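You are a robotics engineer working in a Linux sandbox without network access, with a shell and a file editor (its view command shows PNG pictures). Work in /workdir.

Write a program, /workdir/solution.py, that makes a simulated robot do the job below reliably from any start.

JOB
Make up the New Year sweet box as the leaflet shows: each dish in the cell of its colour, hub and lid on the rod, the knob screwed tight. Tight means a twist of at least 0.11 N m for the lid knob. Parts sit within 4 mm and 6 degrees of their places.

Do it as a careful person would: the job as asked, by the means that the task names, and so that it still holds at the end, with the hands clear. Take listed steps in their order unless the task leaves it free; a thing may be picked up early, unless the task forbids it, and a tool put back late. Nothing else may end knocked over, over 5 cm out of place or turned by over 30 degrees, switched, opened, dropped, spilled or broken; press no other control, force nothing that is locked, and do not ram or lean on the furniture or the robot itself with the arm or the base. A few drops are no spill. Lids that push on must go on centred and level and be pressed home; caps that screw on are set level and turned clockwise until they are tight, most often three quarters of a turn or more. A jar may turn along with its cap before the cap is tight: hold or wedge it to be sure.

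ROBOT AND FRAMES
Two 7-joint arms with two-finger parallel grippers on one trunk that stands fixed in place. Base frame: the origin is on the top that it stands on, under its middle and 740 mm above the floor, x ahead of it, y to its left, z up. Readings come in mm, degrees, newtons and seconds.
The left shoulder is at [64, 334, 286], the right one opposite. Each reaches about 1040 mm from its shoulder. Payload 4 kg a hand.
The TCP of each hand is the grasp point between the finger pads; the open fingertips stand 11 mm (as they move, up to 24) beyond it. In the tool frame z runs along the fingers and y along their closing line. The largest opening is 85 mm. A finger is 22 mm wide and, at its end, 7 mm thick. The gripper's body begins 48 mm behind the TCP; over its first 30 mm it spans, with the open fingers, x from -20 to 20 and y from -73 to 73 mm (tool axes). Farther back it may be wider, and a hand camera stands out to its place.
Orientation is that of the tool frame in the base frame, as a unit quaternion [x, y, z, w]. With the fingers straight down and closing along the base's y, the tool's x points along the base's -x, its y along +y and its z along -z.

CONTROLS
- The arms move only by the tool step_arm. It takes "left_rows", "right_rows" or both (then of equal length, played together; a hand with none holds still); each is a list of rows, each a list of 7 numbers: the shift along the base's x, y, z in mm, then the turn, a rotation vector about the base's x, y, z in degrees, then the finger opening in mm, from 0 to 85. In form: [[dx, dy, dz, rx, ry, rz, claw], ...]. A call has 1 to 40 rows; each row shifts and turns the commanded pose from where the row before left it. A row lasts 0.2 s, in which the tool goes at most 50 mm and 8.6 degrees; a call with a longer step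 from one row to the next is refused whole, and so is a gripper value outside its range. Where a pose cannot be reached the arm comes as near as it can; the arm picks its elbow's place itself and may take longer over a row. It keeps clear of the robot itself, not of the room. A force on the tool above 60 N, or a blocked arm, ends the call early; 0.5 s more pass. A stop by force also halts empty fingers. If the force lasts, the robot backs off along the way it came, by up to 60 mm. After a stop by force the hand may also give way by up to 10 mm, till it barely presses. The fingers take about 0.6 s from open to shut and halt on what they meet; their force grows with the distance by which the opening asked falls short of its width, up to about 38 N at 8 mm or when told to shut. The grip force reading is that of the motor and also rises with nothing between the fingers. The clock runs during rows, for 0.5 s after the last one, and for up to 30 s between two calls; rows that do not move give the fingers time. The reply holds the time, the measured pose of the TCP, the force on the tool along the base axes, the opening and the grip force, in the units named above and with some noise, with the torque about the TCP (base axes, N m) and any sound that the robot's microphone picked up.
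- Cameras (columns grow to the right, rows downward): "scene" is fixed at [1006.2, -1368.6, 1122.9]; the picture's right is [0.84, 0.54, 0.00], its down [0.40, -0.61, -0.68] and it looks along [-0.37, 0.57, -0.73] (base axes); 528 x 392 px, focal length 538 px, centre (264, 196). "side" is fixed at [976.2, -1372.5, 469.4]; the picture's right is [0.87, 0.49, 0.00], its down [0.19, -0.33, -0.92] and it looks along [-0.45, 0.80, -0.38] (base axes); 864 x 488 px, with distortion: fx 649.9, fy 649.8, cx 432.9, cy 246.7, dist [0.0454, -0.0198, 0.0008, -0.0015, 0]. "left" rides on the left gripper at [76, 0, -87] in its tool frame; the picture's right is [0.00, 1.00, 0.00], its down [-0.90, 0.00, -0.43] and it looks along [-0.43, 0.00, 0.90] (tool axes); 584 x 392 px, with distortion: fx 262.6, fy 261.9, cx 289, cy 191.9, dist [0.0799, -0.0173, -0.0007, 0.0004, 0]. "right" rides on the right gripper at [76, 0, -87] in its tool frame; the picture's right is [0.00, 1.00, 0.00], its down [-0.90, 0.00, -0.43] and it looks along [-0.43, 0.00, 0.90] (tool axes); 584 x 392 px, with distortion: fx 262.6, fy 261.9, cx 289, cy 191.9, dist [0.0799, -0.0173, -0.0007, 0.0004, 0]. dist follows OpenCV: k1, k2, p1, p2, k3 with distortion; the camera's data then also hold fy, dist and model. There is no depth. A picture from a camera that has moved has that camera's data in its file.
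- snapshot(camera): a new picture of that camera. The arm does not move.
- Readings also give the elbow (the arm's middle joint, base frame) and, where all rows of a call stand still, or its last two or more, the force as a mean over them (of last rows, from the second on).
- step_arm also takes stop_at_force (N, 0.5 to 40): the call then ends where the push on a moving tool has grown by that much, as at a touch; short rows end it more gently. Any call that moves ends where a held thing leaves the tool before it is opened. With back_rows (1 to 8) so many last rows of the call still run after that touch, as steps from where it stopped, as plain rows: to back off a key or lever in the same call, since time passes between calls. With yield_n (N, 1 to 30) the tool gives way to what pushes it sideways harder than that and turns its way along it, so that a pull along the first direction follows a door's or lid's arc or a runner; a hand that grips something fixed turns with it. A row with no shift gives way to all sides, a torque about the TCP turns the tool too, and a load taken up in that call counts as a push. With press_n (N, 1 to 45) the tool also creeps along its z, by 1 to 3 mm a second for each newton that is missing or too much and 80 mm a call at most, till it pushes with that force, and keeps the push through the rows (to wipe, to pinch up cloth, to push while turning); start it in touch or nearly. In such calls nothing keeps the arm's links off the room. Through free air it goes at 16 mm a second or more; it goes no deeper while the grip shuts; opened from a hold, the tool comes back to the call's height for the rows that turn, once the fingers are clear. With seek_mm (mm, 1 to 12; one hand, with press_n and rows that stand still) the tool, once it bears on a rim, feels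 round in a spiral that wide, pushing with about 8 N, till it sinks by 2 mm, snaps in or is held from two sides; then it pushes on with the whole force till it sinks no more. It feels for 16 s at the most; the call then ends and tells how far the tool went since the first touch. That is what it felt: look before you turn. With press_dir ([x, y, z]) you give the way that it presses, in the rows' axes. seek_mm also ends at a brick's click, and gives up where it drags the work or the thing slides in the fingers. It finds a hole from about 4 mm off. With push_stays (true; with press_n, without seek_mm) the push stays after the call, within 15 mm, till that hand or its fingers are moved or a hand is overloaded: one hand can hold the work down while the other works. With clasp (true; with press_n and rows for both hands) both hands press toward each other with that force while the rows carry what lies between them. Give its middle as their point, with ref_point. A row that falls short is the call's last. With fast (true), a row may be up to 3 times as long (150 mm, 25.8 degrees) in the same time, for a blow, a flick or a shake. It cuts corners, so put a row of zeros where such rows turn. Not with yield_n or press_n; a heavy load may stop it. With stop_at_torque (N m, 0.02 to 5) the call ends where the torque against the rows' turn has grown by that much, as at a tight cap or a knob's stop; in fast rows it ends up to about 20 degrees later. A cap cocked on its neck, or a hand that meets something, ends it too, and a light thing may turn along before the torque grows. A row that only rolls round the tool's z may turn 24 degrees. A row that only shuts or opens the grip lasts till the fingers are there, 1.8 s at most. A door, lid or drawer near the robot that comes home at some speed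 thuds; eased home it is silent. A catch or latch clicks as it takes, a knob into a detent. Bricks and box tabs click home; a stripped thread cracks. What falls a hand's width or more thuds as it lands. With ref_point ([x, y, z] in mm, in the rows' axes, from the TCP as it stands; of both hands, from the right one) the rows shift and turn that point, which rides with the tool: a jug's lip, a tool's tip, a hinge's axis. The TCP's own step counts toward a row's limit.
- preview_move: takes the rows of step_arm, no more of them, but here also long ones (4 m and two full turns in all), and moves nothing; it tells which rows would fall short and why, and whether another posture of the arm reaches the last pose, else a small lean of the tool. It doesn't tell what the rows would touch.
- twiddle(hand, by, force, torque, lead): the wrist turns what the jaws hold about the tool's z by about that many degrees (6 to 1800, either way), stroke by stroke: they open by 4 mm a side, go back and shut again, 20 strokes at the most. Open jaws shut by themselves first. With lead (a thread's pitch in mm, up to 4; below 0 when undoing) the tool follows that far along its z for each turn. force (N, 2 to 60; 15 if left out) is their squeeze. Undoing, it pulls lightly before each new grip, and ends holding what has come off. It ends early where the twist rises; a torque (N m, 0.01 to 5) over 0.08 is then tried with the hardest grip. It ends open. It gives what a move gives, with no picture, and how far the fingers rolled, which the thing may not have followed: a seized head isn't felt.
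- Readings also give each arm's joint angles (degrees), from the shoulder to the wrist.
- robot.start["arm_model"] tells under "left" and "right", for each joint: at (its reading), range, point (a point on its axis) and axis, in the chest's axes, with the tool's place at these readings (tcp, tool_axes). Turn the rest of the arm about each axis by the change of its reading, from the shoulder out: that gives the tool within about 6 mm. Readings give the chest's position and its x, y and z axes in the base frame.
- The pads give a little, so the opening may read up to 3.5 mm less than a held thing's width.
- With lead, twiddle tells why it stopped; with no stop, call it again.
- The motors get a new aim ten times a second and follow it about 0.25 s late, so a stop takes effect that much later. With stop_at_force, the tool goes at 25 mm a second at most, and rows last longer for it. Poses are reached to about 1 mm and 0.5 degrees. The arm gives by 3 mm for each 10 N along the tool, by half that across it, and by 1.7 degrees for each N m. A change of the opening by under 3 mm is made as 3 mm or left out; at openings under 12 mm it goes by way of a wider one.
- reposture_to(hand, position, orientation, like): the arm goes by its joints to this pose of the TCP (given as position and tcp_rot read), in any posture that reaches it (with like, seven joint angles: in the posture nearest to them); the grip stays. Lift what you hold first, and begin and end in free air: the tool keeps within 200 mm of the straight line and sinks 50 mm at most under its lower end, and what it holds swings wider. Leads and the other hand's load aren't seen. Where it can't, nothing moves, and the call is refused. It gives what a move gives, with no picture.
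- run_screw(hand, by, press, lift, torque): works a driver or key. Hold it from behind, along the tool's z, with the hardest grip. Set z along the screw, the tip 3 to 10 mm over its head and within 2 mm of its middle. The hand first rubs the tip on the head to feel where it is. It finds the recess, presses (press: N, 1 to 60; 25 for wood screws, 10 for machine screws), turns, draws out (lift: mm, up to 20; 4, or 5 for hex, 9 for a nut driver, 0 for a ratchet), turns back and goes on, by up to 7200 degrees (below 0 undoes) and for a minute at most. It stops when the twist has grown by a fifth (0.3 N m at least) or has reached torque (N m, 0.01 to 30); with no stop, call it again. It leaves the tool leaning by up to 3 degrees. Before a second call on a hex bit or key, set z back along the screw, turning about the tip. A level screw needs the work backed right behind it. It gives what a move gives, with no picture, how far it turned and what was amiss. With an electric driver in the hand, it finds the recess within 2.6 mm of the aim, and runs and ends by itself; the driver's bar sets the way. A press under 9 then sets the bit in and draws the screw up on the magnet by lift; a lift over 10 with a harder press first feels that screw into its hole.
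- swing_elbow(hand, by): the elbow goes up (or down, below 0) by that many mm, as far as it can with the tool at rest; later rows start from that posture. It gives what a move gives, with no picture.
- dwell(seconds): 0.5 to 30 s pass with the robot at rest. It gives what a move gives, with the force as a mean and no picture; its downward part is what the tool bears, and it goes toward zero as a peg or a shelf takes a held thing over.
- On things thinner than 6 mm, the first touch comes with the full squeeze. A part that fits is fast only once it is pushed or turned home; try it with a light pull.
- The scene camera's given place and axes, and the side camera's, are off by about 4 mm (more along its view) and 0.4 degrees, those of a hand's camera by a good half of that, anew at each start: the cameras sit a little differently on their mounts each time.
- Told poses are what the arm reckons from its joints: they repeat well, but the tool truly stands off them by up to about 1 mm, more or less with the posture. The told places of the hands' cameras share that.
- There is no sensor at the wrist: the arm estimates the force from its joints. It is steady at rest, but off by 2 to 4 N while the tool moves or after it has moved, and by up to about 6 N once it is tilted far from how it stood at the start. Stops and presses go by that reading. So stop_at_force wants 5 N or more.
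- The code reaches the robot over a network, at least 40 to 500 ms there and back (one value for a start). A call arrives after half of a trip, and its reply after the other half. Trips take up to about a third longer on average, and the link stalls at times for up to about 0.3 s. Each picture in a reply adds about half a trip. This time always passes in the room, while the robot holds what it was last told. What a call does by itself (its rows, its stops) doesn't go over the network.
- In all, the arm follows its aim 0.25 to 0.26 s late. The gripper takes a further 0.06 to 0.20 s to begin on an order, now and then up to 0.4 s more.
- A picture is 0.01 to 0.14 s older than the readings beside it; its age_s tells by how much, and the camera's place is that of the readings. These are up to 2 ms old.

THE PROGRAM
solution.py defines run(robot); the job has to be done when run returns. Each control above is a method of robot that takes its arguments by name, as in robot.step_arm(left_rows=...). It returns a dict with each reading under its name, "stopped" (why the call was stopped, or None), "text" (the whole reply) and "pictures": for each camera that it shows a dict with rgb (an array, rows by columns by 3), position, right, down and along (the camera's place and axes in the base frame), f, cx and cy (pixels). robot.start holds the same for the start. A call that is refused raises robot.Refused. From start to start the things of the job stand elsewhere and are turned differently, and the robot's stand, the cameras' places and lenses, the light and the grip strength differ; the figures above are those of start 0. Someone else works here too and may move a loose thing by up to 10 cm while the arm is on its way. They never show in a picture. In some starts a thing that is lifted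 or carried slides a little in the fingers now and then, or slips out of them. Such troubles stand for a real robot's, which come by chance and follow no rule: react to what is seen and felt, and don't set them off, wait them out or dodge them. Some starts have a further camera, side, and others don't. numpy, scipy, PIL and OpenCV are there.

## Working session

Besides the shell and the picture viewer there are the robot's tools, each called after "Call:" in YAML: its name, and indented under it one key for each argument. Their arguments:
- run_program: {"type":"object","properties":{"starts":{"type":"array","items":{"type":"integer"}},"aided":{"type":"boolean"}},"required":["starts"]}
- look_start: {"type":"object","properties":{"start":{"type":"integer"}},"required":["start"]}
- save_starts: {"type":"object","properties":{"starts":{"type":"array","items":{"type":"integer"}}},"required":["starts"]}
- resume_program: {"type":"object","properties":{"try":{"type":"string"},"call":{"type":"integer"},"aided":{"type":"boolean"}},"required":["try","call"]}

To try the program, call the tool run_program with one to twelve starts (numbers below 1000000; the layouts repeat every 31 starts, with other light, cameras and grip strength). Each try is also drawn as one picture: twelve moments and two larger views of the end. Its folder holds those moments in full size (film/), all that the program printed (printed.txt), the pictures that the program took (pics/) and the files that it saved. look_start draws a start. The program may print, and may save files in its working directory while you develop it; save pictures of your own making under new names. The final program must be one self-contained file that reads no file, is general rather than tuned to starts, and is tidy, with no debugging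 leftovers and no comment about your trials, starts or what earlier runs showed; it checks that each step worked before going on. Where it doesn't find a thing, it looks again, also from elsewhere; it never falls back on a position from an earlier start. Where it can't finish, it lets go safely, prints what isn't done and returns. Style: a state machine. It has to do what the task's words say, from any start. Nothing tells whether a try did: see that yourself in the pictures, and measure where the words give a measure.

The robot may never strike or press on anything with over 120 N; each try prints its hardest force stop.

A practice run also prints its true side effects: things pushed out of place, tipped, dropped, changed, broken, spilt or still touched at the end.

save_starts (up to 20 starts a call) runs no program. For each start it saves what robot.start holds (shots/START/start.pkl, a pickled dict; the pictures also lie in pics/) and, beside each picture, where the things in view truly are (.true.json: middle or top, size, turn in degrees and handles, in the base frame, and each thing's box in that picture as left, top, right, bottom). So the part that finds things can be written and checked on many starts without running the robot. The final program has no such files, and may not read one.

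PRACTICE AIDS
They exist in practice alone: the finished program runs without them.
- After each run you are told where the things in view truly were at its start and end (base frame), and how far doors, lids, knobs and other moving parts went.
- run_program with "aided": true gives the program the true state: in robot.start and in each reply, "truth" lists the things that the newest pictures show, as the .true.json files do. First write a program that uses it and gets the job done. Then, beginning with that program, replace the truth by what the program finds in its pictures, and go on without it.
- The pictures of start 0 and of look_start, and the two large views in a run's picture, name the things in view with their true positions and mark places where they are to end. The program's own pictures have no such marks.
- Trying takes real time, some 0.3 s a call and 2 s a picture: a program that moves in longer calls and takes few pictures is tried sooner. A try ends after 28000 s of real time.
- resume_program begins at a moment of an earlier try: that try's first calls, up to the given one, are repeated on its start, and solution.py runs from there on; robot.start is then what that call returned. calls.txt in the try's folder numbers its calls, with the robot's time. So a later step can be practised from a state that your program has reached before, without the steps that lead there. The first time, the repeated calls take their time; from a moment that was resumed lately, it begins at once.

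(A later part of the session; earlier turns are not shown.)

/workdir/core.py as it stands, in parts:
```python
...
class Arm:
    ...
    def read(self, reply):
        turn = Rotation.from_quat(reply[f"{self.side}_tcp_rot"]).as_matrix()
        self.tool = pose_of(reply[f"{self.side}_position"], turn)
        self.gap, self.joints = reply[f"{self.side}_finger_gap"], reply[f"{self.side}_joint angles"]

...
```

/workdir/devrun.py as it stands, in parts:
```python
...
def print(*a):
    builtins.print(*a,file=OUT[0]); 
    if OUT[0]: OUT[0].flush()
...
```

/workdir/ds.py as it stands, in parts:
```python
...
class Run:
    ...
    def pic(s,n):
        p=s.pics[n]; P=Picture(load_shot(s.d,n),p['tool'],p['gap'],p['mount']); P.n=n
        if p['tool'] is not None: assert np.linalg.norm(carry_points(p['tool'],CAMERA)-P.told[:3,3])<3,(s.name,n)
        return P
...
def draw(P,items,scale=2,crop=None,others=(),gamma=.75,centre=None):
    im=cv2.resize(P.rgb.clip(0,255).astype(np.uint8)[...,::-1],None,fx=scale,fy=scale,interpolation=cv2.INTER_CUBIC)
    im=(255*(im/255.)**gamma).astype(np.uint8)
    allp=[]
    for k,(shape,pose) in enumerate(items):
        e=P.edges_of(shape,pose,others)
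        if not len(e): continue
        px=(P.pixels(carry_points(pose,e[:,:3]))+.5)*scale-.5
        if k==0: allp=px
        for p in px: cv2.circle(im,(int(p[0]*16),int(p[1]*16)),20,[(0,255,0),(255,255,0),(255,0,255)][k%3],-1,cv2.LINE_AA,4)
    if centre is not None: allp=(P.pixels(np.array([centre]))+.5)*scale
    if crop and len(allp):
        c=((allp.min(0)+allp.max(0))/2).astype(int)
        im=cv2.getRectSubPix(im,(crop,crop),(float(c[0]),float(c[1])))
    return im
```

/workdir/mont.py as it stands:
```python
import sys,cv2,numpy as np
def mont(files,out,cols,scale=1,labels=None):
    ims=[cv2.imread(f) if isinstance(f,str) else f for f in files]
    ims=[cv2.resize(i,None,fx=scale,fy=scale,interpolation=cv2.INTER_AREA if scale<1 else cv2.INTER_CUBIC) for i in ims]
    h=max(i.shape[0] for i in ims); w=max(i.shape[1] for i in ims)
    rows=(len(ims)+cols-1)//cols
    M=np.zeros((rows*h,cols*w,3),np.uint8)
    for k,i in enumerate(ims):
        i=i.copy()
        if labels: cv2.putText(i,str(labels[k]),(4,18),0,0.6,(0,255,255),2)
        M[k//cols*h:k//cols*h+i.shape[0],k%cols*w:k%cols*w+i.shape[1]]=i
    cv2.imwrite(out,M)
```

Call:
run_program:
  starts: [9,11,12,14,15,27]
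  aided: true

```text
start 9: the program ran to its end; ended at 1058 s after 424 calls; force stops 0; side effects: none; picture: runs/023_start9/film.png
truly, at the start (base frame, mm): red date dish middle [446.0, -497.0, 32.0], turned 43.0 degrees; melon seed dish middle [185.0, -385.0, 29.0], turned -17.0 degrees; green raisin dish middle [448.0, -357.0, 32.0], turned 48.0 degrees; kumquat dish middle [376.0, -568.0, 32.0], turned 53.0 degrees; peanut dish middle [284.0, -336.0, 32.0], turned -138.0 degrees; lotus seed dish middle [568.0, -377.0, 31.0], turned 29.0 degrees; dried plum dish middle [306.0, -498.0, 32.0], turned 38.0 degrees; haw candy dish middle [417.0, -216.0, 30.0], turned 134.0 degrees; centre hub middle [364.0, -404.0, 33.0], turned -89.0 degrees; sweet box lid middle [807.0, -732.0, 28.0], turned 36.0 degrees; lid knob middle [414.0, -651.0, 19.0], turned -37.0 degrees; sweet box leaflet middle [701.0, -129.0, 145.0], turned -47.0 degrees; sweet box board middle [552.0, -602.0, 4.0], turned -45.0 degrees; round sweet box middle [577.0, -605.0, 50.0], turned -45.0 degrees; back board middle [392.0, 109.0, 30.0], turned -45.0 degrees; end board middle [366.0, 83.0, 30.0], turned -45.0 degrees
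truly, at the end (base frame, mm): red date dish middle [530.0, -653.0, 38.0], turned -135.0 degrees; melon seed dish middle [577.0, -672.0, 38.0], turned -90.0 degrees; green raisin dish middle [624.0, -652.0, 38.0], turned -45.0 degrees; kumquat dish middle [643.0, -605.0, 38.0], turned 0.0 degrees; peanut dish middle [625.0, -558.0, 38.0], turned 45.0 degrees; lotus seed dish middle [577.0, -540.0, 38.0], turned 90.0 degrees; dried plum dish middle [530.0, -559.0, 38.0], turned 135.0 degrees; haw candy dish middle [511.0, -606.0, 38.0], turned -180.0 degrees; centre hub middle [576.0, -606.0, 39.0], turned -110.0 degrees; sweet box lid middle [577.0, -606.0, 62.0], turned 78.0 degrees; lid knob middle [577.0, -605.0, 93.0], turned -19.0 degrees; round sweet box middle [577.0, -605.0, 50.0], turned -45.0 degrees; sweet box board middle [552.0, -602.0, 4.0], turned -45.0 degrees; end board middle [366.0, 83.0, 30.0], turned -45.0 degrees; back board middle [392.0, 109.0, 30.0], turned -45.0 degrees; end board middle [341.0, 58.0, 30.0], turned -45.0 degrees
INJECT drop kumquat dish at 0.38: (460.6 -591.3 104.0) yaw 35.1 tilt 0.3, 117 from tray
place, kumquat dish: it slipped out of the fingers
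   TRACE kumquat dish true [425.0, -598.0, 32.0] tilt 0 (152 from tray) -> err [ 0.  0. -1.] tilt 2
INJECT drop melon seed dish at 0.16: (228.2 -409.4 79.4) yaw -24.5 tilt 9.3, 400 from tray
place, melon seed dish: it slipped out of the fingers
   TRACE melon seed dish true [196.0, -367.0, 28.0] tilt 87 (449 from tray) -> err [-0. -0.  0.] tilt 88
stage, melon seed dish: it slipped out of the fingers
   TRACE melon seed dish true [189.0, -350.0, 24.0] tilt 0 (464 from tray) -> err [-1. -0. -0.] tilt 1
place, melon seed dish: it slipped out of the fingers
   TRACE melon seed dish true [403.0, -467.0, 32.0] tilt 0 (222 from tray) -> err [ 0.  0. -1.] tilt 0
INJECT drop red date dish at 0.78: (519.2 -623.9 103.7) yaw -105.2 tilt 0.2, 61 from tray
place, red date dish: it slipped out of the fingers
   TRACE red date dish true [520.0, -606.0, 49.0] tilt 0 (57 from tray) -> err [-1.  0. -0.] tilt 0
INJECT drop haw candy dish at 0.16: (437.2 -245.2 80.0) yaw 138.6 tilt 10.3, 386 from tray
place, haw candy dish: it slipped out of the fingers
   TRACE haw candy dish true [458.0, -216.0, 26.0] tilt 8 (407 from tray) -> err [-0.  0.  0.] tilt 8
INJECT drop dried plum dish at 0.19: (331.6 -508.0 75.5) yaw 49.2 tilt 0.2, 264 from tray
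place, dried plum dish: it slipped out of the fingers
   TRACE dried plum dish true [300.0, -520.0, 32.0] tilt 0 (289 from tray) -> err [-0. -0. -0.] tilt 1
INJECT drop peanut dish at 0.94: (623.4 -557.8 103.9) yaw 45.0 tilt 0.4, 66 from tray
place, peanut dish: it slipped out of the fingers
   TRACE peanut dish true [625.0, -558.0, 38.0] tilt 0 (67 from tray) -> err [-1. -0. -0.] tilt 0
the box is made up and its knob is tight
END calls 424 pics 91 sim 1058 real 1949 setbacks 8 tight True

start 11: the program ran to its end; ended at 1597 s after 586 calls; force stops 0; side effects: none; picture: runs/023_start11/film.png
truly, at the start (base frame, mm): red date dish middle [446.0, -497.0, 32.0], turned 43.0 degrees; melon seed dish middle [173.0, -481.0, 28.0], turned 94.0 degrees; green raisin dish middle [448.0, -357.0, 32.0], turned 48.0 degrees; kumquat dish middle [442.0, -742.0, 29.0], turned 130.0 degrees; peanut dish middle [271.0, -377.0, 32.0], turned 149.0 degrees; lotus seed dish middle [579.0, -371.0, 29.0], turned -27.0 degrees; dried plum dish middle [306.0, -498.0, 32.0], turned 38.0 degrees; haw candy dish middle [378.0, -288.0, 32.0], turned 42.0 degrees; centre hub middle [378.0, -427.0, 33.0], turned -45.0 degrees; sweet box lid middle [809.0, -735.0, 28.0], turned -140.0 degrees; lid knob middle [573.0, -810.0, 19.0], turned -133.0 degrees; sweet box leaflet middle [701.0, -133.0, 145.0], turned -43.0 degrees; end board middle [366.0, 83.0, 30.0], turned -45.0 degrees; end board middle [341.0, 58.0, 30.0], turned -45.0 degrees; back board middle [392.0, 109.0, 30.0], turned -45.0 degrees; labelled board middle [315.0, 33.0, 30.0], turned -45.0 degrees
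truly, at the end (base frame, mm): red date dish middle [531.0, -652.0, 38.0], turned -135.0 degrees; melon seed dish middle [578.0, -672.0, 38.0], turned -90.0 degrees; green raisin dish middle [624.0, -652.0, 38.0], turned -45.0 degrees; kumquat dish middle [643.0, -605.0, 38.0], turned -1.0 degrees; peanut dish middle [624.0, -559.0, 38.0], turned 45.0 degrees; lotus seed dish middle [577.0, -539.0, 38.0], turned 89.0 degrees; dried plum dish middle [530.0, -559.0, 38.0], turned 135.0 degrees; haw candy dish middle [511.0, -606.0, 38.0], turned -180.0 degrees; centre hub middle [578.0, -605.0, 39.0], turned -66.0 degrees; sweet box lid middle [577.0, -605.0, 62.0], turned 178.0 degrees; lid knob middle [593.0, -727.0, 19.0], turned 126.0 degrees; round sweet box middle [577.0, -605.0, 50.0], turned -45.0 degrees; sweet box board middle [552.0, -602.0, 4.0], turned -45.0 degrees; end board middle [341.0, 58.0, 30.0], turned -45.0 degrees; end board middle [366.0, 83.0, 30.0], turned -45.0 degrees; labelled board middle [315.0, 33.0, 30.0], turned -45.0 degrees
it slipped out of the fingers
   TRACE red date dish true [529.0, -629.0, 49.0] tilt 17 (54 from tray) -> err [-0.  0. -0.] tilt 16
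INJECT drop haw candy dish at 0.32: (446.1 -361.3 82.5) yaw -27.9 tilt 0.2, 277 from tray
place, haw candy dish: it slipped out of the fingers
   TRACE haw candy dish true [425.0, -347.0, 32.0] tilt 0 (300 from tray) -> err [-0.  0. -0.] tilt 1
INJECT drop dried plum dish at 0.82: (515.3 -555.9 103.6) yaw 129.3 tilt 0.1, 78 from tray
place, dried plum dish: it slipped out of the fingers
   TRACE dried plum dish true [531.0, -559.0, 38.0] tilt 0 (65 from tray) -> err [-1.  1. -0.] tilt 0
INJECT drop lotus seed dish at 0.83: (578.8 -529.2 104.1) yaw 84.3 tilt 0.3, 76 from tray
place, lotus seed dish: it slipped out of the fingers
   TRACE lotus seed dish true [577.0, -539.0, 38.0] tilt 0 (66 from tray) -> err [-0.  0. -0.] tilt 0
INJECT drop knob at 0.34: (581.7 -745.1 88.8) yaw 6.0 tilt 0.2, 141 from tray
place, knob: it slipped out of the fingers
   TRACE knob true [593.0, -727.0, 19.0] tilt 180 (124 from tray) -> None
trace, knob: it is not where it fell
   TRACE knob true [593.0, -727.0, 19.0] tilt 180 (124 from tray) -> None
trace, knob: it is not where it fell
   TRACE knob true [593.0, -727.0, 19.0] tilt 180 (124 from tray) -> None
trace, knob: it is not where it fell
   TRACE knob true [593.0, -727.0, 19.0] tilt 180 (124 from tray) -> None
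trace, knob: it is not where it fell
   TRACE knob true [593.0, -727.0, 19.0] tilt 180 (124 from tray) -> None
trace, knob: it is not where it fell
   TRACE knob true [593.0, -727.0, 19.0] tilt 180 (124 from tray) -> None
trace, knob: it is not where it fell
   TRACE knob true [593.0, -727.0, 19.0] tilt 180 (124 from tray) -> None
trace, knob: it is not where it fell
   TRACE knob true [593.0, -727.0, 19.0] tilt 180 (124 from tray) -> err [-2. -2. 11.] tilt 70
trace, knob: it is not where it fell
   TRACE knob true [593.0, -727.0, 19.0] tilt 180 (124 from tray) -> None
trace, knob: it is not where it fell
   TRACE knob true [593.0, -727.0, 19.0] tilt 180 (124 from tray) -> None
trace, knob: it is not where it fell
   TRACE knob true [593.0, -727.0, 19.0] tilt 180 (124 from tray) -> err [ -3.  10. -23.] tilt 45
trace, knob: it is not where it fell
   TRACE knob true [593.0, -727.0, 19.0] tilt 180 (124 from tray) -> None
trace, knob: it is not where it fell
not done: the knob is not in place; the knob is not screwed tight
END calls 586 pics 151 sim 1597 real 2669 setbacks 18 tight False

start 12: the program ran to its end; ended at 1403 s after 504 calls; force stops 0; side effects: none; picture: runs/023_start12/film.png
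truly, at the start (base frame, mm): red date dish middle [446.0, -497.0, 32.0], turned 43.0 degrees; melon seed dish middle [215.0, -440.0, 32.0], turned -72.0 degrees; green raisin dish middle [500.0, -280.0, 28.0], turned -101.0 degrees; kumquat dish middle [376.0, -568.0, 32.0], turned 53.0 degrees; peanut dish middle [308.0, -358.0, 32.0], turned 39.0 degrees; lotus seed dish middle [615.0, -343.0, 24.0], turned -106.0 degrees; dried plum dish middle [306.0, -498.0, 32.0], turned 38.0 degrees; haw candy dish middle [400.0, -213.0, 32.0], turned -160.0 degrees; centre hub middle [378.0, -427.0, 33.0], turned -45.0 degrees; sweet box lid middle [822.0, -684.0, 28.0], turned 44.0 degrees; lid knob middle [470.0, -779.0, 11.0], turned -151.0 degrees; labelled board middle [315.0, 33.0, 30.0], turned -45.0 degrees; end board middle [341.0, 58.0, 30.0], turned -45.0 degrees; end board middle [366.0, 83.0, 30.0], turned -45.0 degrees; round sweet box middle [577.0, -605.0, 50.0], turned -45.0 degrees; sweet box board middle [552.0, -602.0, 4.0], turned -45.0 degrees
truly, at the end (base frame, mm): red date dish middle [530.0, -654.0, 38.0], turned -135.0 degrees; melon seed dish middle [578.0, -671.0, 38.0], turned -90.0 degrees; green raisin dish middle [624.0, -652.0, 38.0], turned -45.0 degrees; kumquat dish middle [644.0, -606.0, 38.0], turned 0.0 degrees; peanut dish middle [625.0, -558.0, 38.0], turned 45.0 degrees; lotus seed dish middle [577.0, -541.0, 38.0], turned 90.0 degrees; dried plum dish middle [531.0, -559.0, 38.0], turned 135.0 degrees; haw candy dish middle [511.0, -605.0, 38.0], turned -180.0 degrees; centre hub middle [578.0, -605.0, 39.0], turned -1.0 degrees; sweet box lid middle [576.0, -605.0, 62.0], turned 43.0 degrees; lid knob middle [577.0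, -605.0, 93.0], turned -134.0 degrees; round sweet box middle [577.0, -605.0, 50.0], turned -45.0 degrees; sweet box board middle [552.0, -602.0, 4.0], turned -45.0 degrees; labelled board middle [315.0, 33.0, 30.0], turned -45.0 degrees; end board middle [341.0, 58.0, 30.0], turned -45.0 degrees; end board middle [366.0, 83.0, 30.0], turned -45.0 degrees
INJECT drop hub at 0.50: (484.6 -505.9 102.1) yaw -10.2 tilt 0.1, 136 from tray
place, hub: it slipped out of the fingers
   TRACE hub true [470.0, -377.0, 35.0] tilt 90 (252 from tray) -> None
trace, hub: it is not where it fell
   TRACE hub true [470.0, -377.0, 35.0] tilt 90 (252 from tray) -> err [ 0.  0. -1.] tilt 89
stage, hub: it slipped out of the fingers
   TRACE hub true [498.0, -398.0, 33.0] tilt 0 (222 from tray) -> err [ 0.  0. -2.] tilt 1
INJECT drop kumquat dish at 0.28: (440.0 -585.2 103.6) yaw 39.4 tilt 0.3, 139 from tray
place, kumquat dish: it slipped out of the fingers
   TRACE kumquat dish true [405.0, -597.0, 32.0] tilt 0 (172 from tray) -> err [ 0.  0. -1.] tilt 1
INJECT drop green raisin dish at 0.48: (627.8 -433.2 87.3) yaw -73.2 tilt 0.2, 180 from tray
place, green raisin dish: it slipped out of the fingers
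   TRACE green raisin dish true [747.0, -481.0, 24.0] tilt 0 (211 from tray) -> err [ 1. -1. -0.] tilt 0
INJECT drop melon seed dish at 0.21: (274.3 -482.2 76.9) yaw -74.9 tilt 0.3, 327 from tray
place, melon seed dish: it slipped out of the fingers
   TRACE melon seed dish true [240.0, -439.0, 32.0] tilt 0 (376 from tray) -> err [ 0.  0. -1.] tilt 1
INJECT drop haw candy dish at 0.50: (504.1 -388.2 88.7) yaw -170.4 tilt 0.0, 229 from tray
place, haw candy dish: it slipped out of the fingers
   TRACE haw candy dish true [513.0, -359.0, 32.0] tilt 0 (255 from tray) -> err [ 1.  0. -1.] tilt 0
INJECT drop lotus seed dish at 0.52: (602.0 -443.4 95.6) yaw -5.4 tilt 0.2, 164 from tray
place, lotus seed dish: it slipped out of the fingers
   TRACE lotus seed dish true [605.0, -409.0, 30.0] tilt 10 (198 from tray) -> err [ 1.  0. -1.] tilt 10
INJECT drop peanut dish at 0.53: (504.6 -454.2 91.4) yaw 42.0 tilt 0.2, 168 from tray
place, peanut dish: it slipped out of the fingers
   TRACE peanut dish true [478.0, -454.0, 32.0] tilt 0 (181 from tray) -> err [ 0. -0. -1.] tilt 0
INJECT drop lid at 0.47: (687.9 -644.1 103.9) yaw -21.9 tilt 0.1, 117 from tray
place, lid: it slipped out of the fingers
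   TRACE lid true [717.0, -654.0, 49.0] tilt 12 (148 from tray) -> err [-0.  0.  0.] tilt 12
the box is made up and its knob is tight
END calls 504 pics 116 sim 1403 real 2506 setbacks 10 tight True

start 14: the program ran to its end; ended at 2534 s after 860 calls; force stops 0; side effects: none; picture: runs/023_start14/film.png
truly, at the start (base frame, mm): red date dish middle [446.0, -497.0, 32.0], turned 43.0 degrees; melon seed dish middle [212.0, -443.0, 32.0], turned 139.0 degrees; green raisin dish middle [561.0, -388.0, 32.0], turned 130.0 degrees; kumquat dish middle [360.0, -667.0, 29.0], turned 30.0 degrees; peanut dish middle [308.0, -358.0, 32.0], turned 39.0 degrees; lotus seed dish middle [511.0, -268.0, 26.0], turned 179.0 degrees; dried plum dish middle [251.0, -558.0, 29.0], turned -149.0 degrees; haw candy dish middle [378.0, -288.0, 32.0], turned 42.0 degrees; centre hub middle [353.0, -442.0, 33.0], turned -115.0 degrees; sweet box lid middle [808.0, -769.0, 28.0], turned 47.0 degrees; lid knob middle [480.0, -750.0, 19.0], turned -56.0 degrees; sweet box leaflet middle [675.0, -137.0, 145.0], turned -38.0 degrees; round sweet box middle [577.0, -605.0, 50.0], turned -45.0 degrees; sweet box board middle [552.0, -602.0, 4.0], turned -45.0 degrees; end board middle [366.0, 83.0, 30.0], turned -45.0 degrees; back board middle [392.0, 109.0, 30.0], turned -45.0 degrees
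truly, at the end (base frame, mm): red date dish middle [531.0, -653.0, 38.0], turned -135.0 degrees; melon seed dish middle [578.0, -671.0, 38.0], turned -91.0 degrees; green raisin dish middle [624.0, -652.0, 38.0], turned -45.0 degrees; kumquat dish middle [645.0, -607.0, 38.0], turned 0.0 degrees; peanut dish middle [626.0, -559.0, 38.0], turned 45.0 degrees; lotus seed dish middle [579.0, -539.0, 38.0], turned 89.0 degrees; dried plum dish middle [532.0, -559.0, 38.0], turned 135.0 degrees; haw candy dish middle [512.0, -605.0, 38.0], turned 180.0 degrees; centre hub middle [578.0, -606.0, 39.0], turned -19.0 degrees; sweet box lid middle [578.0, -605.0, 62.0], turned 32.0 degrees; lid knob middle [527.0, -606.0, 78.0], turned 89.0 degrees; sweet box leaflet middle [675.0, -137.0, 145.0], turned -38.0 degrees; end board middle [366.0, 83.0, 30.0], turned -45.0 degrees; end board middle [341.0, 58.0, 30.0], turned -45.0 degrees; back board middle [392.0, 109.0, 30.0], turned -45.0 degrees; labelled board middle [315.0, 33.0, 30.0], turned -45.0 degrees
t does not seem to sit in its place
   TRACE melon seed dish true [577.0, -671.0, 38.0] tilt 0 (66 from tray) -> err [ 1. -0.  0.] tilt 0
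INJECT drop red date dish at 0.52: (497.6 -574.2 103.5) yaw -52.3 tilt 0.1, 86 from tray
place, red date dish: it slipped out of the fingers
   TRACE red date dish true [521.0, -558.0, 57.0] tilt 35 (74 from tray) -> err [ 1.  1. -1.] tilt 35
INJECT drop haw candy dish at 0.77: (510.1 -551.5 104.3) yaw 161.6 tilt 0.5, 86 from tray
place, haw candy dish: it slipped out of the fingers
   TRACE haw candy dish true [529.0, -565.0, 49.0] tilt 24 (63 from tray) -> err [ 1. -0. -1.] tilt 23
INJECT drop peanut dish at 0.35: (429.4 -406.4 83.4) yaw 40.9 tilt 0.2, 248 from tray
place, peanut dish: it slipped out of the fingers
   TRACE peanut dish true [383.0, -405.0, 32.0] tilt 0 (279 from tray) -> err [ 1.  0. -1.] tilt 0
haw candy dish needs another look
   TRACE haw candy dish true [512.0, -605.0, 38.0] tilt 0 (66 from tray) -> err [-0.  0. -0.] tilt 0
INJECT drop knob at 0.70: (569.2 -624.7 103.7) yaw 17.1 tilt 0.1, 22 from tray
place, knob: it slipped out of the fingers
   TRACE knob true [527.0, -606.0, 78.0] tilt 180 (52 from tray) -> None
trace, knob: it is not where it fell
   TRACE knob true [527.0, -606.0, 78.0] tilt 180 (52 from tray) -> None
trace, knob: it is not where it fell
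search, knob: it is nowhere to be seen
   TRACE knob true [527.0, -606.0, 78.0] tilt 180 (52 from tray) -> None
trace, knob: it is not where it fell
   TRACE knob true [527.0, -606.0, 78.0] tilt 180 (52 from tray) -> None
trace, knob: it is not where it fell
   TRACE knob true [527.0, -606.0, 78.0] tilt 180 (52 from tray) -> None
trace, knob: it is not where it fell
   TRACE knob true [527.0, -606.0, 78.0] tilt 180 (52 from tray) -> None
trace, knob: it is not where it fell
   TRACE knob true [527.0, -606.0, 78.0] tilt 180 (52 from tray) -> None
trace, knob: it is not where it fell
   TRACE knob true [527.0, -606.0, 78.0] tilt 180 (52 from tray) -> None
trace, knob: it is not where it fell
   TRACE knob true [527.0, -606.0, 78.0] tilt 180 (52 from tray) -> None
trace, knob: it is not where it fell
   TRACE knob true [527.0, -606.0, 78.0] tilt 180 (52 from tray) -> None
trace, knob: it is not where it fell
   TRACE knob true [527.0, -606.0, 78.0] tilt 180 (52 from tray) -> None
trace, knob: it is not where it fell
not done: the knob is not in place; the knob is not screwed tight
END calls 860 pics 237 sim 2534 real 3703 setbacks 19 tight False

start 15: the program ran to its end; ended at 1007 s after 437 calls; force stops 0; side effects: none; picture: runs/023_start15/film.png
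truly, at the start (base frame, mm): red date dish middle [446.0, -497.0, 32.0], turned 43.0 degrees; melon seed dish middle [134.0, -429.0, 28.0], turned -59.0 degrees; green raisin dish middle [448.0, -357.0, 32.0], turned 48.0 degrees; kumquat dish middle [376.0, -568.0, 32.0], turned 53.0 degrees; peanut dish middle [308.0, -358.0, 32.0], turned 39.0 degrees; lotus seed dish middle [593.0, -340.0, 24.0], turned -120.0 degrees; dried plum dish middle [306.0, -498.0, 32.0], turned 38.0 degrees; haw candy dish middle [382.0, -227.0, 32.0], turned 75.0 degrees; centre hub middle [378.0, -427.0, 33.0], turned -45.0 degrees; sweet box lid middle [776.0, -776.0, 28.0], turned -45.0 degrees; lid knob middle [391.0, -668.0, 19.0], turned -54.0 degrees; sweet box board middle [552.0, -602.0, 4.0], turned -45.0 degrees; round sweet box middle [577.0, -605.0, 50.0], turned -45.0 degrees; end board middle [366.0, 83.0, 30.0], turned -45.0 degrees; end board middle [341.0, 58.0, 30.0], turned -45.0 degrees; back board middle [392.0, 109.0, 30.0], turned -45.0 degrees
truly, at the end (base frame, mm): red date dish middle [532.0, -655.0, 38.0], turned -136.0 degrees; melon seed dish middle [578.0, -675.0, 38.0], turned -91.0 degrees; green raisin dish middle [625.0, -657.0, 38.0], turned -46.0 degrees; kumquat dish middle [644.0, -610.0, 38.0], turned -1.0 degrees; peanut dish middle [626.0, -563.0, 38.0], turned 44.0 degrees; lotus seed dish middle [580.0, -544.0, 38.0], turned 89.0 degrees; dried plum dish middle [533.0, -562.0, 38.0], turned 135.0 degrees; haw candy dish middle [513.0, -609.0, 38.0], turned 179.0 degrees; centre hub middle [579.0, -609.0, 39.0], turned 138.0 degrees; sweet box lid middle [579.0, -608.0, 62.0], turned -27.0 degrees; lid knob middle [579.0, -609.0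, 93.0], turned -48.0 degrees; round sweet box middle [579.0, -609.0, 50.0], turned -46.0 degrees; sweet box board middle [553.0, -601.0, 4.0], turned -45.0 degrees; end board middle [341.0, 58.0, 30.0], turned -45.0 degrees; end board middle [366.0, 83.0, 30.0], turned -45.0 degrees; labelled board middle [315.0, 33.0, 30.0], turned -45.0 degrees
INJECT drop hub at 0.37: (450.4 -476.6 82.9) yaw -6.7 tilt 0.1, 180 from tray
place, hub: it slipped out of the fingers
   TRACE hub true [397.0, -406.0, 35.0] tilt 90 (268 from tray) -> err [ 0.  1. -0.] tilt 90
pick, hub: the fingers shut to 54 mm, not 58
   TRACE hub true [397.0, -406.0, 35.0] tilt 90 (268 from tray) -> err [ 1.  1. -0.] tilt 90
pick, hub: the fingers shut to 54 mm, not 58
   TRACE hub true [398.0, -406.0, 35.0] tilt 90 (268 from tray) -> err [-0.  1. -1.] tilt 90
INJECT drop kumquat dish at 0.64: (574.4 -603.9 103.6) yaw 13.3 tilt 0.3, 3 from tray
place, kumquat dish: it slipped out of the fingers
   TRACE kumquat dish true [514.0, -604.0, 50.0] tilt 28 (63 from tray) -> err [1. 0. 0.] tilt 28
INJECT drop green raisin dish at 0.49: (562.8 -489.0 103.5) yaw -1.2 tilt 0.2, 117 from tray
place, green raisin dish: it slipped out of the fingers
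   TRACE green raisin dish true [528.0, -479.0, 32.0] tilt 0 (136 from tray) -> err [ 0.  1. -0.] tilt 1
pick, green raisin dish: the fingers shut to 0 mm, not 15
   TRACE green raisin dish true [491.0, -403.0, 32.0] tilt 0 (220 from tray) -> err [-0.  0. -1.] tilt 0
the box is made up and its knob is tight
END calls 437 pics 98 sim 1007 real 1630 setbacks 6 tight True

start 27: the program ran to its end; ended at 2048 s after 778 calls; force stops 0; side effects: none; picture: runs/023_start27/film.png
truly, at the start (base frame, mm): red date dish middle [286.0, -183.0, 32.0], turned 178.0 degrees; melon seed dish middle [462.0, -391.0, 30.0], turned -82.0 degrees; green raisin dish middle [186.0, -281.0, 32.0], turned -177.0 degrees; kumquat dish middle [386.0, -183.0, 32.0], turned -172.0 degrees; peanut dish middle [337.0, -440.0, 31.0], turned -21.0 degrees; lotus seed dish middle [186.0, -183.0, 32.0], turned 170.0 degrees; dried plum dish middle [386.0, -281.0, 32.0], turned 173.0 degrees; haw candy dish middle [163.0, -414.0, 32.0], turned 107.0 degrees; centre hub middle [267.0, -274.0, 33.0], turned 97.0 degrees; sweet box lid middle [250.0, 248.0, 28.0], turned 90.0 degrees; lid knob middle [422.0, -99.0, 19.0], turned -134.0 degrees; round sweet box middle [270.0, -14.0, 50.0], turned 90.0 degrees; sweet box board middle [285.0, -34.0, 4.0], turned 90.0 degrees
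truly, at the end (base frame, mm): red date dish middle [337.0, -13.0, 38.0], turned 0.0 degrees; melon seed dish middle [317.0, 33.0, 38.0], turned 44.0 degrees; green raisin dish middle [271.0, 52.0, 38.0], turned 90.0 degrees; kumquat dish middle [224.0, 34.0, 38.0], turned 135.0 degrees; peanut dish middle [204.0, -13.0, 38.0], turned 180.0 degrees; lotus seed dish middle [223.0, -60.0, 38.0], turned -136.0 degrees; dried plum dish middle [270.0, -79.0, 38.0], turned -90.0 degrees; haw candy dish middle [317.0, -62.0, 38.0], turned -46.0 degrees; centre hub middle [271.0, -13.0, 39.0], turned 110.0 degrees; sweet box lid middle [270.0, -14.0, 62.0], turned 70.0 degrees; lid knob middle [328.0, -50.0, 81.0], turned 52.0 degrees; round sweet box middle [270.0, -14.0, 50.0], turned 90.0 degrees; sweet box board middle [285.0, -34.0, 4.0], turned 90.0 degrees; spice box middle [355.0, 517.0, 35.0], turned 87.0 degrees; sesame paste jar middle [235.0, 520.0, 33.0], turned 94.0 degrees; chilli paste jar middle [245.0, 620.0, 37.0], turned 86.0 degrees
ilt 0
INJECT drop haw candy dish at 0.97: (318.1 -60.8 104.0) yaw -45.1 tilt 0.3, 67 from tray
place, haw candy dish: it slipped out of the fingers
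   TRACE haw candy dish true [318.0, -62.0, 38.0] tilt 0 (68 from tray) -> err [-1.  2. -0.] tilt 0
INJECT drop dried plum dish at 0.17: (379.7 -253.4 75.9) yaw -175.7 tilt 0.3, 264 from tray
place, dried plum dish: it slipped out of the fingers
   TRACE dried plum dish true [390.0, -262.0, 32.0] tilt 0 (276 from tray) -> err [ 1. -0. -0.] tilt 1
INJECT drop lotus seed dish at 0.39: (205.3 -136.4 103.7) yaw -167.8 tilt 0.2, 139 from tray
place, lotus seed dish: it slipped out of the fingers
   TRACE lotus seed dish true [221.0, -150.0, 32.0] tilt 0 (145 from tray) -> err [-0.  0. -1.] tilt 1
INJECT drop lid at 0.98: (270.2 -13.4 103.9) yaw -20.0 tilt 0.3, 0 from tray
place, lid: it slipped out of the fingers
   TRACE lid true [270.0, -14.0, 62.0] tilt 0 (1 from tray) -> err [1. 1. 1.] tilt 0
INJECT drop knob at 0.33: (388.7 -63.6 97.1) yaw 4.9 tilt 0.1, 129 from tray
place, knob: it slipped out of the fingers
   TRACE knob true [412.0, -138.0, 19.0] tilt 180 (189 from tray) -> err [-0.  1. -1.] tilt 2
place, knob: it does not go in
place, knob: it does not go in
place, knob: it does not go in
   TRACE knob true [263.0, 168.0, 22.0] tilt 83 (181 from tray) -> err [-0.  1.  0.] tilt 84
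check, knob: it does not seem to sit in its place
   TRACE knob true [328.0, -50.0, 81.0] tilt 83 (68 from tray) -> None
trace, knob: it is not where it fell
   TRACE knob true [328.0, -50.0, 81.0] tilt 83 (68 from tray) -> None
trace, knob: it is not where it fell
   TRACE knob true [328.0, -50.0, 81.0] tilt 83 (68 from tray) -> err [-38. 132. -16.] tilt 153
trace, knob: it is not where it fell
   TRACE knob true [328.0, -50.0, 81.0] tilt 83 (68 from tray) -> err [-108.   -9.   16.] tilt 82
trace, knob: it is not where it fell
   TRACE knob true [328.0, -50.0, 81.0] tilt 83 (68 from tray) -> None
trace, knob: it is not where it fell
   TRACE knob true [328.0, -50.0, 81.0] tilt 83 (68 from tray) -> err [-108.  -22.    8.] tilt 84
trace, knob: it is not where it fell
   TRACE knob true [328.0, -50.0, 81.0] tilt 83 (68 from tray) -> None
trace, knob: it is not where it fell
   TRACE knob true [328.0, -50.0, 81.0] tilt 83 (68 from tray) -> err [ -1. -14.  11.] tilt 77
trace, knob: it is not where it fell
not done: the knob is not in place; the knob is not screwed tight
END calls 778 pics 187 sim 2048 real 3447 setbacks 19 tight False
```

```bash
cd /workdir; python - <<'E'
s=open('ds.py').read()
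s=s.replace("for k,(shape,pose) in enumerate(items):","for k,(shape,pose) in enumerate(items):")
open('ds.py','w').write(s)
E
cat > k1.py <<'E'
from ds import *
def kcases(pattern):
    out=[]
    for d in sorted(glob.glob('runs/'+pattern)):
        R=Run(d[5:]); seen={}
        for f in R.fits:
            if f['part']=='knob' and f['who'] in('find_anyhow','study_knob') and f['caller'] in('trace','locate') and 'lid knob' in f['truth']:
                seen[(f['pics'][0],f['who'])]=f
        out+=[(R,f,f['truth']['lid knob']) for f in seen.values()]
    return out
if __name__=='__main__':
    rows=[]; last=None
    for R,f,t in kcases('023*'):
        k=(R.name,tuple(t['centre']))
        if k!=last and (t['tilt']>60 or R.name[-2:]=='15'):
            print(R.name,f['who'],f['pics'],t); last=k
            ims=[draw(R.pic(n),[],scale=4,crop=240,centre=t['centre'],gamma=.9) for n in f['pics']]
            rows.append(np.hstack((ims+[ims[0]*0]*3)[:3]))
    rows+=[rows[0]*0]*(len(rows)%2)
    cv2.imwrite('v/k1.png',np.hstack([np.vstack(rows[0::2]),np.vstack(rows[1::2])]))
E
python k1.py
```

```text
023_start11 find_anyhow [343, 346, 351] {'name': 'lid knob', 'centre': [593.0, -727.0, 19.0], 'size': [30.0, 30.0, 22.0], 'yaw': 126.0, 'tilt': 180, 'foot_top_z': [8.0, 30.0]}
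023_start14 find_anyhow [410, 413, 416] {'name': 'lid knob', 'centre': [527.0, -606.0, 78.0], 'size': [30.0, 30.0, 22.0], 'yaw': 89.0, 'tilt': 180, 'foot_top_z': [67.0, 89.0]}
023_start15 study_knob [402, 405, 408] {'name': 'lid knob', 'centre': [391.0, -668.0, 19.0], 'size': [30.0, 30.0, 22.0], 'yaw': -53.0, 'tilt': 0, 'foot_top_z': [8.0, 30.0]}
023_start27 find_anyhow [377, 380, 383] {'name': 'lid knob', 'centre': [412.0, -138.0, 19.0], 'size': [30.0, 30.0, 22.0], 'yaw': 123.0, 'tilt': 180, 'foot_top_z': [8.0, 30.0]}
023_start27 study_knob [433, 436, 439] {'name': 'lid knob', 'centre': [223.0, 138.0, 19.0], 'size': [30.0, 30.0, 22.0], 'yaw': 163.0, 'tilt': 180, 'foot_top_z': [8.0, 30.0]}
023_start27 study_knob [491, 494, 497] {'name': 'lid knob', 'centre': [225.0, 137.0, 19.0], 'size': [30.0, 30.0, 22.0], 'yaw': 162.0, 'tilt': 180, 'foot_top_z': [8.0, 30.0]}
023_start27 study_knob [546, 549, 552] {'name': 'lid knob', 'centre': [224.0, 137.0, 19.0], 'size': [30.0, 30.0, 22.0], 'yaw': 161.0, 'tilt': 180, 'foot_top_z': [8.0, 30.0]}
023_start27 find_anyhow [577, 580, 583] {'name': 'lid knob', 'centre': [263.0, 168.0, 22.0], 'size': [30.0, 30.0, 22.0], 'yaw': 86.0, 'tilt': 83, 'foot_top_z': [1.0, 43.0]}
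023_start27 find_anyhow [635, 638, 641] {'name': 'lid knob', 'centre': [328.0, -50.0, 81.0], 'size': [30.0, 30.0, 22.0], 'yaw': 52.0, 'tilt': 83, 'foot_top_z': [60.0, 102.0]}
```

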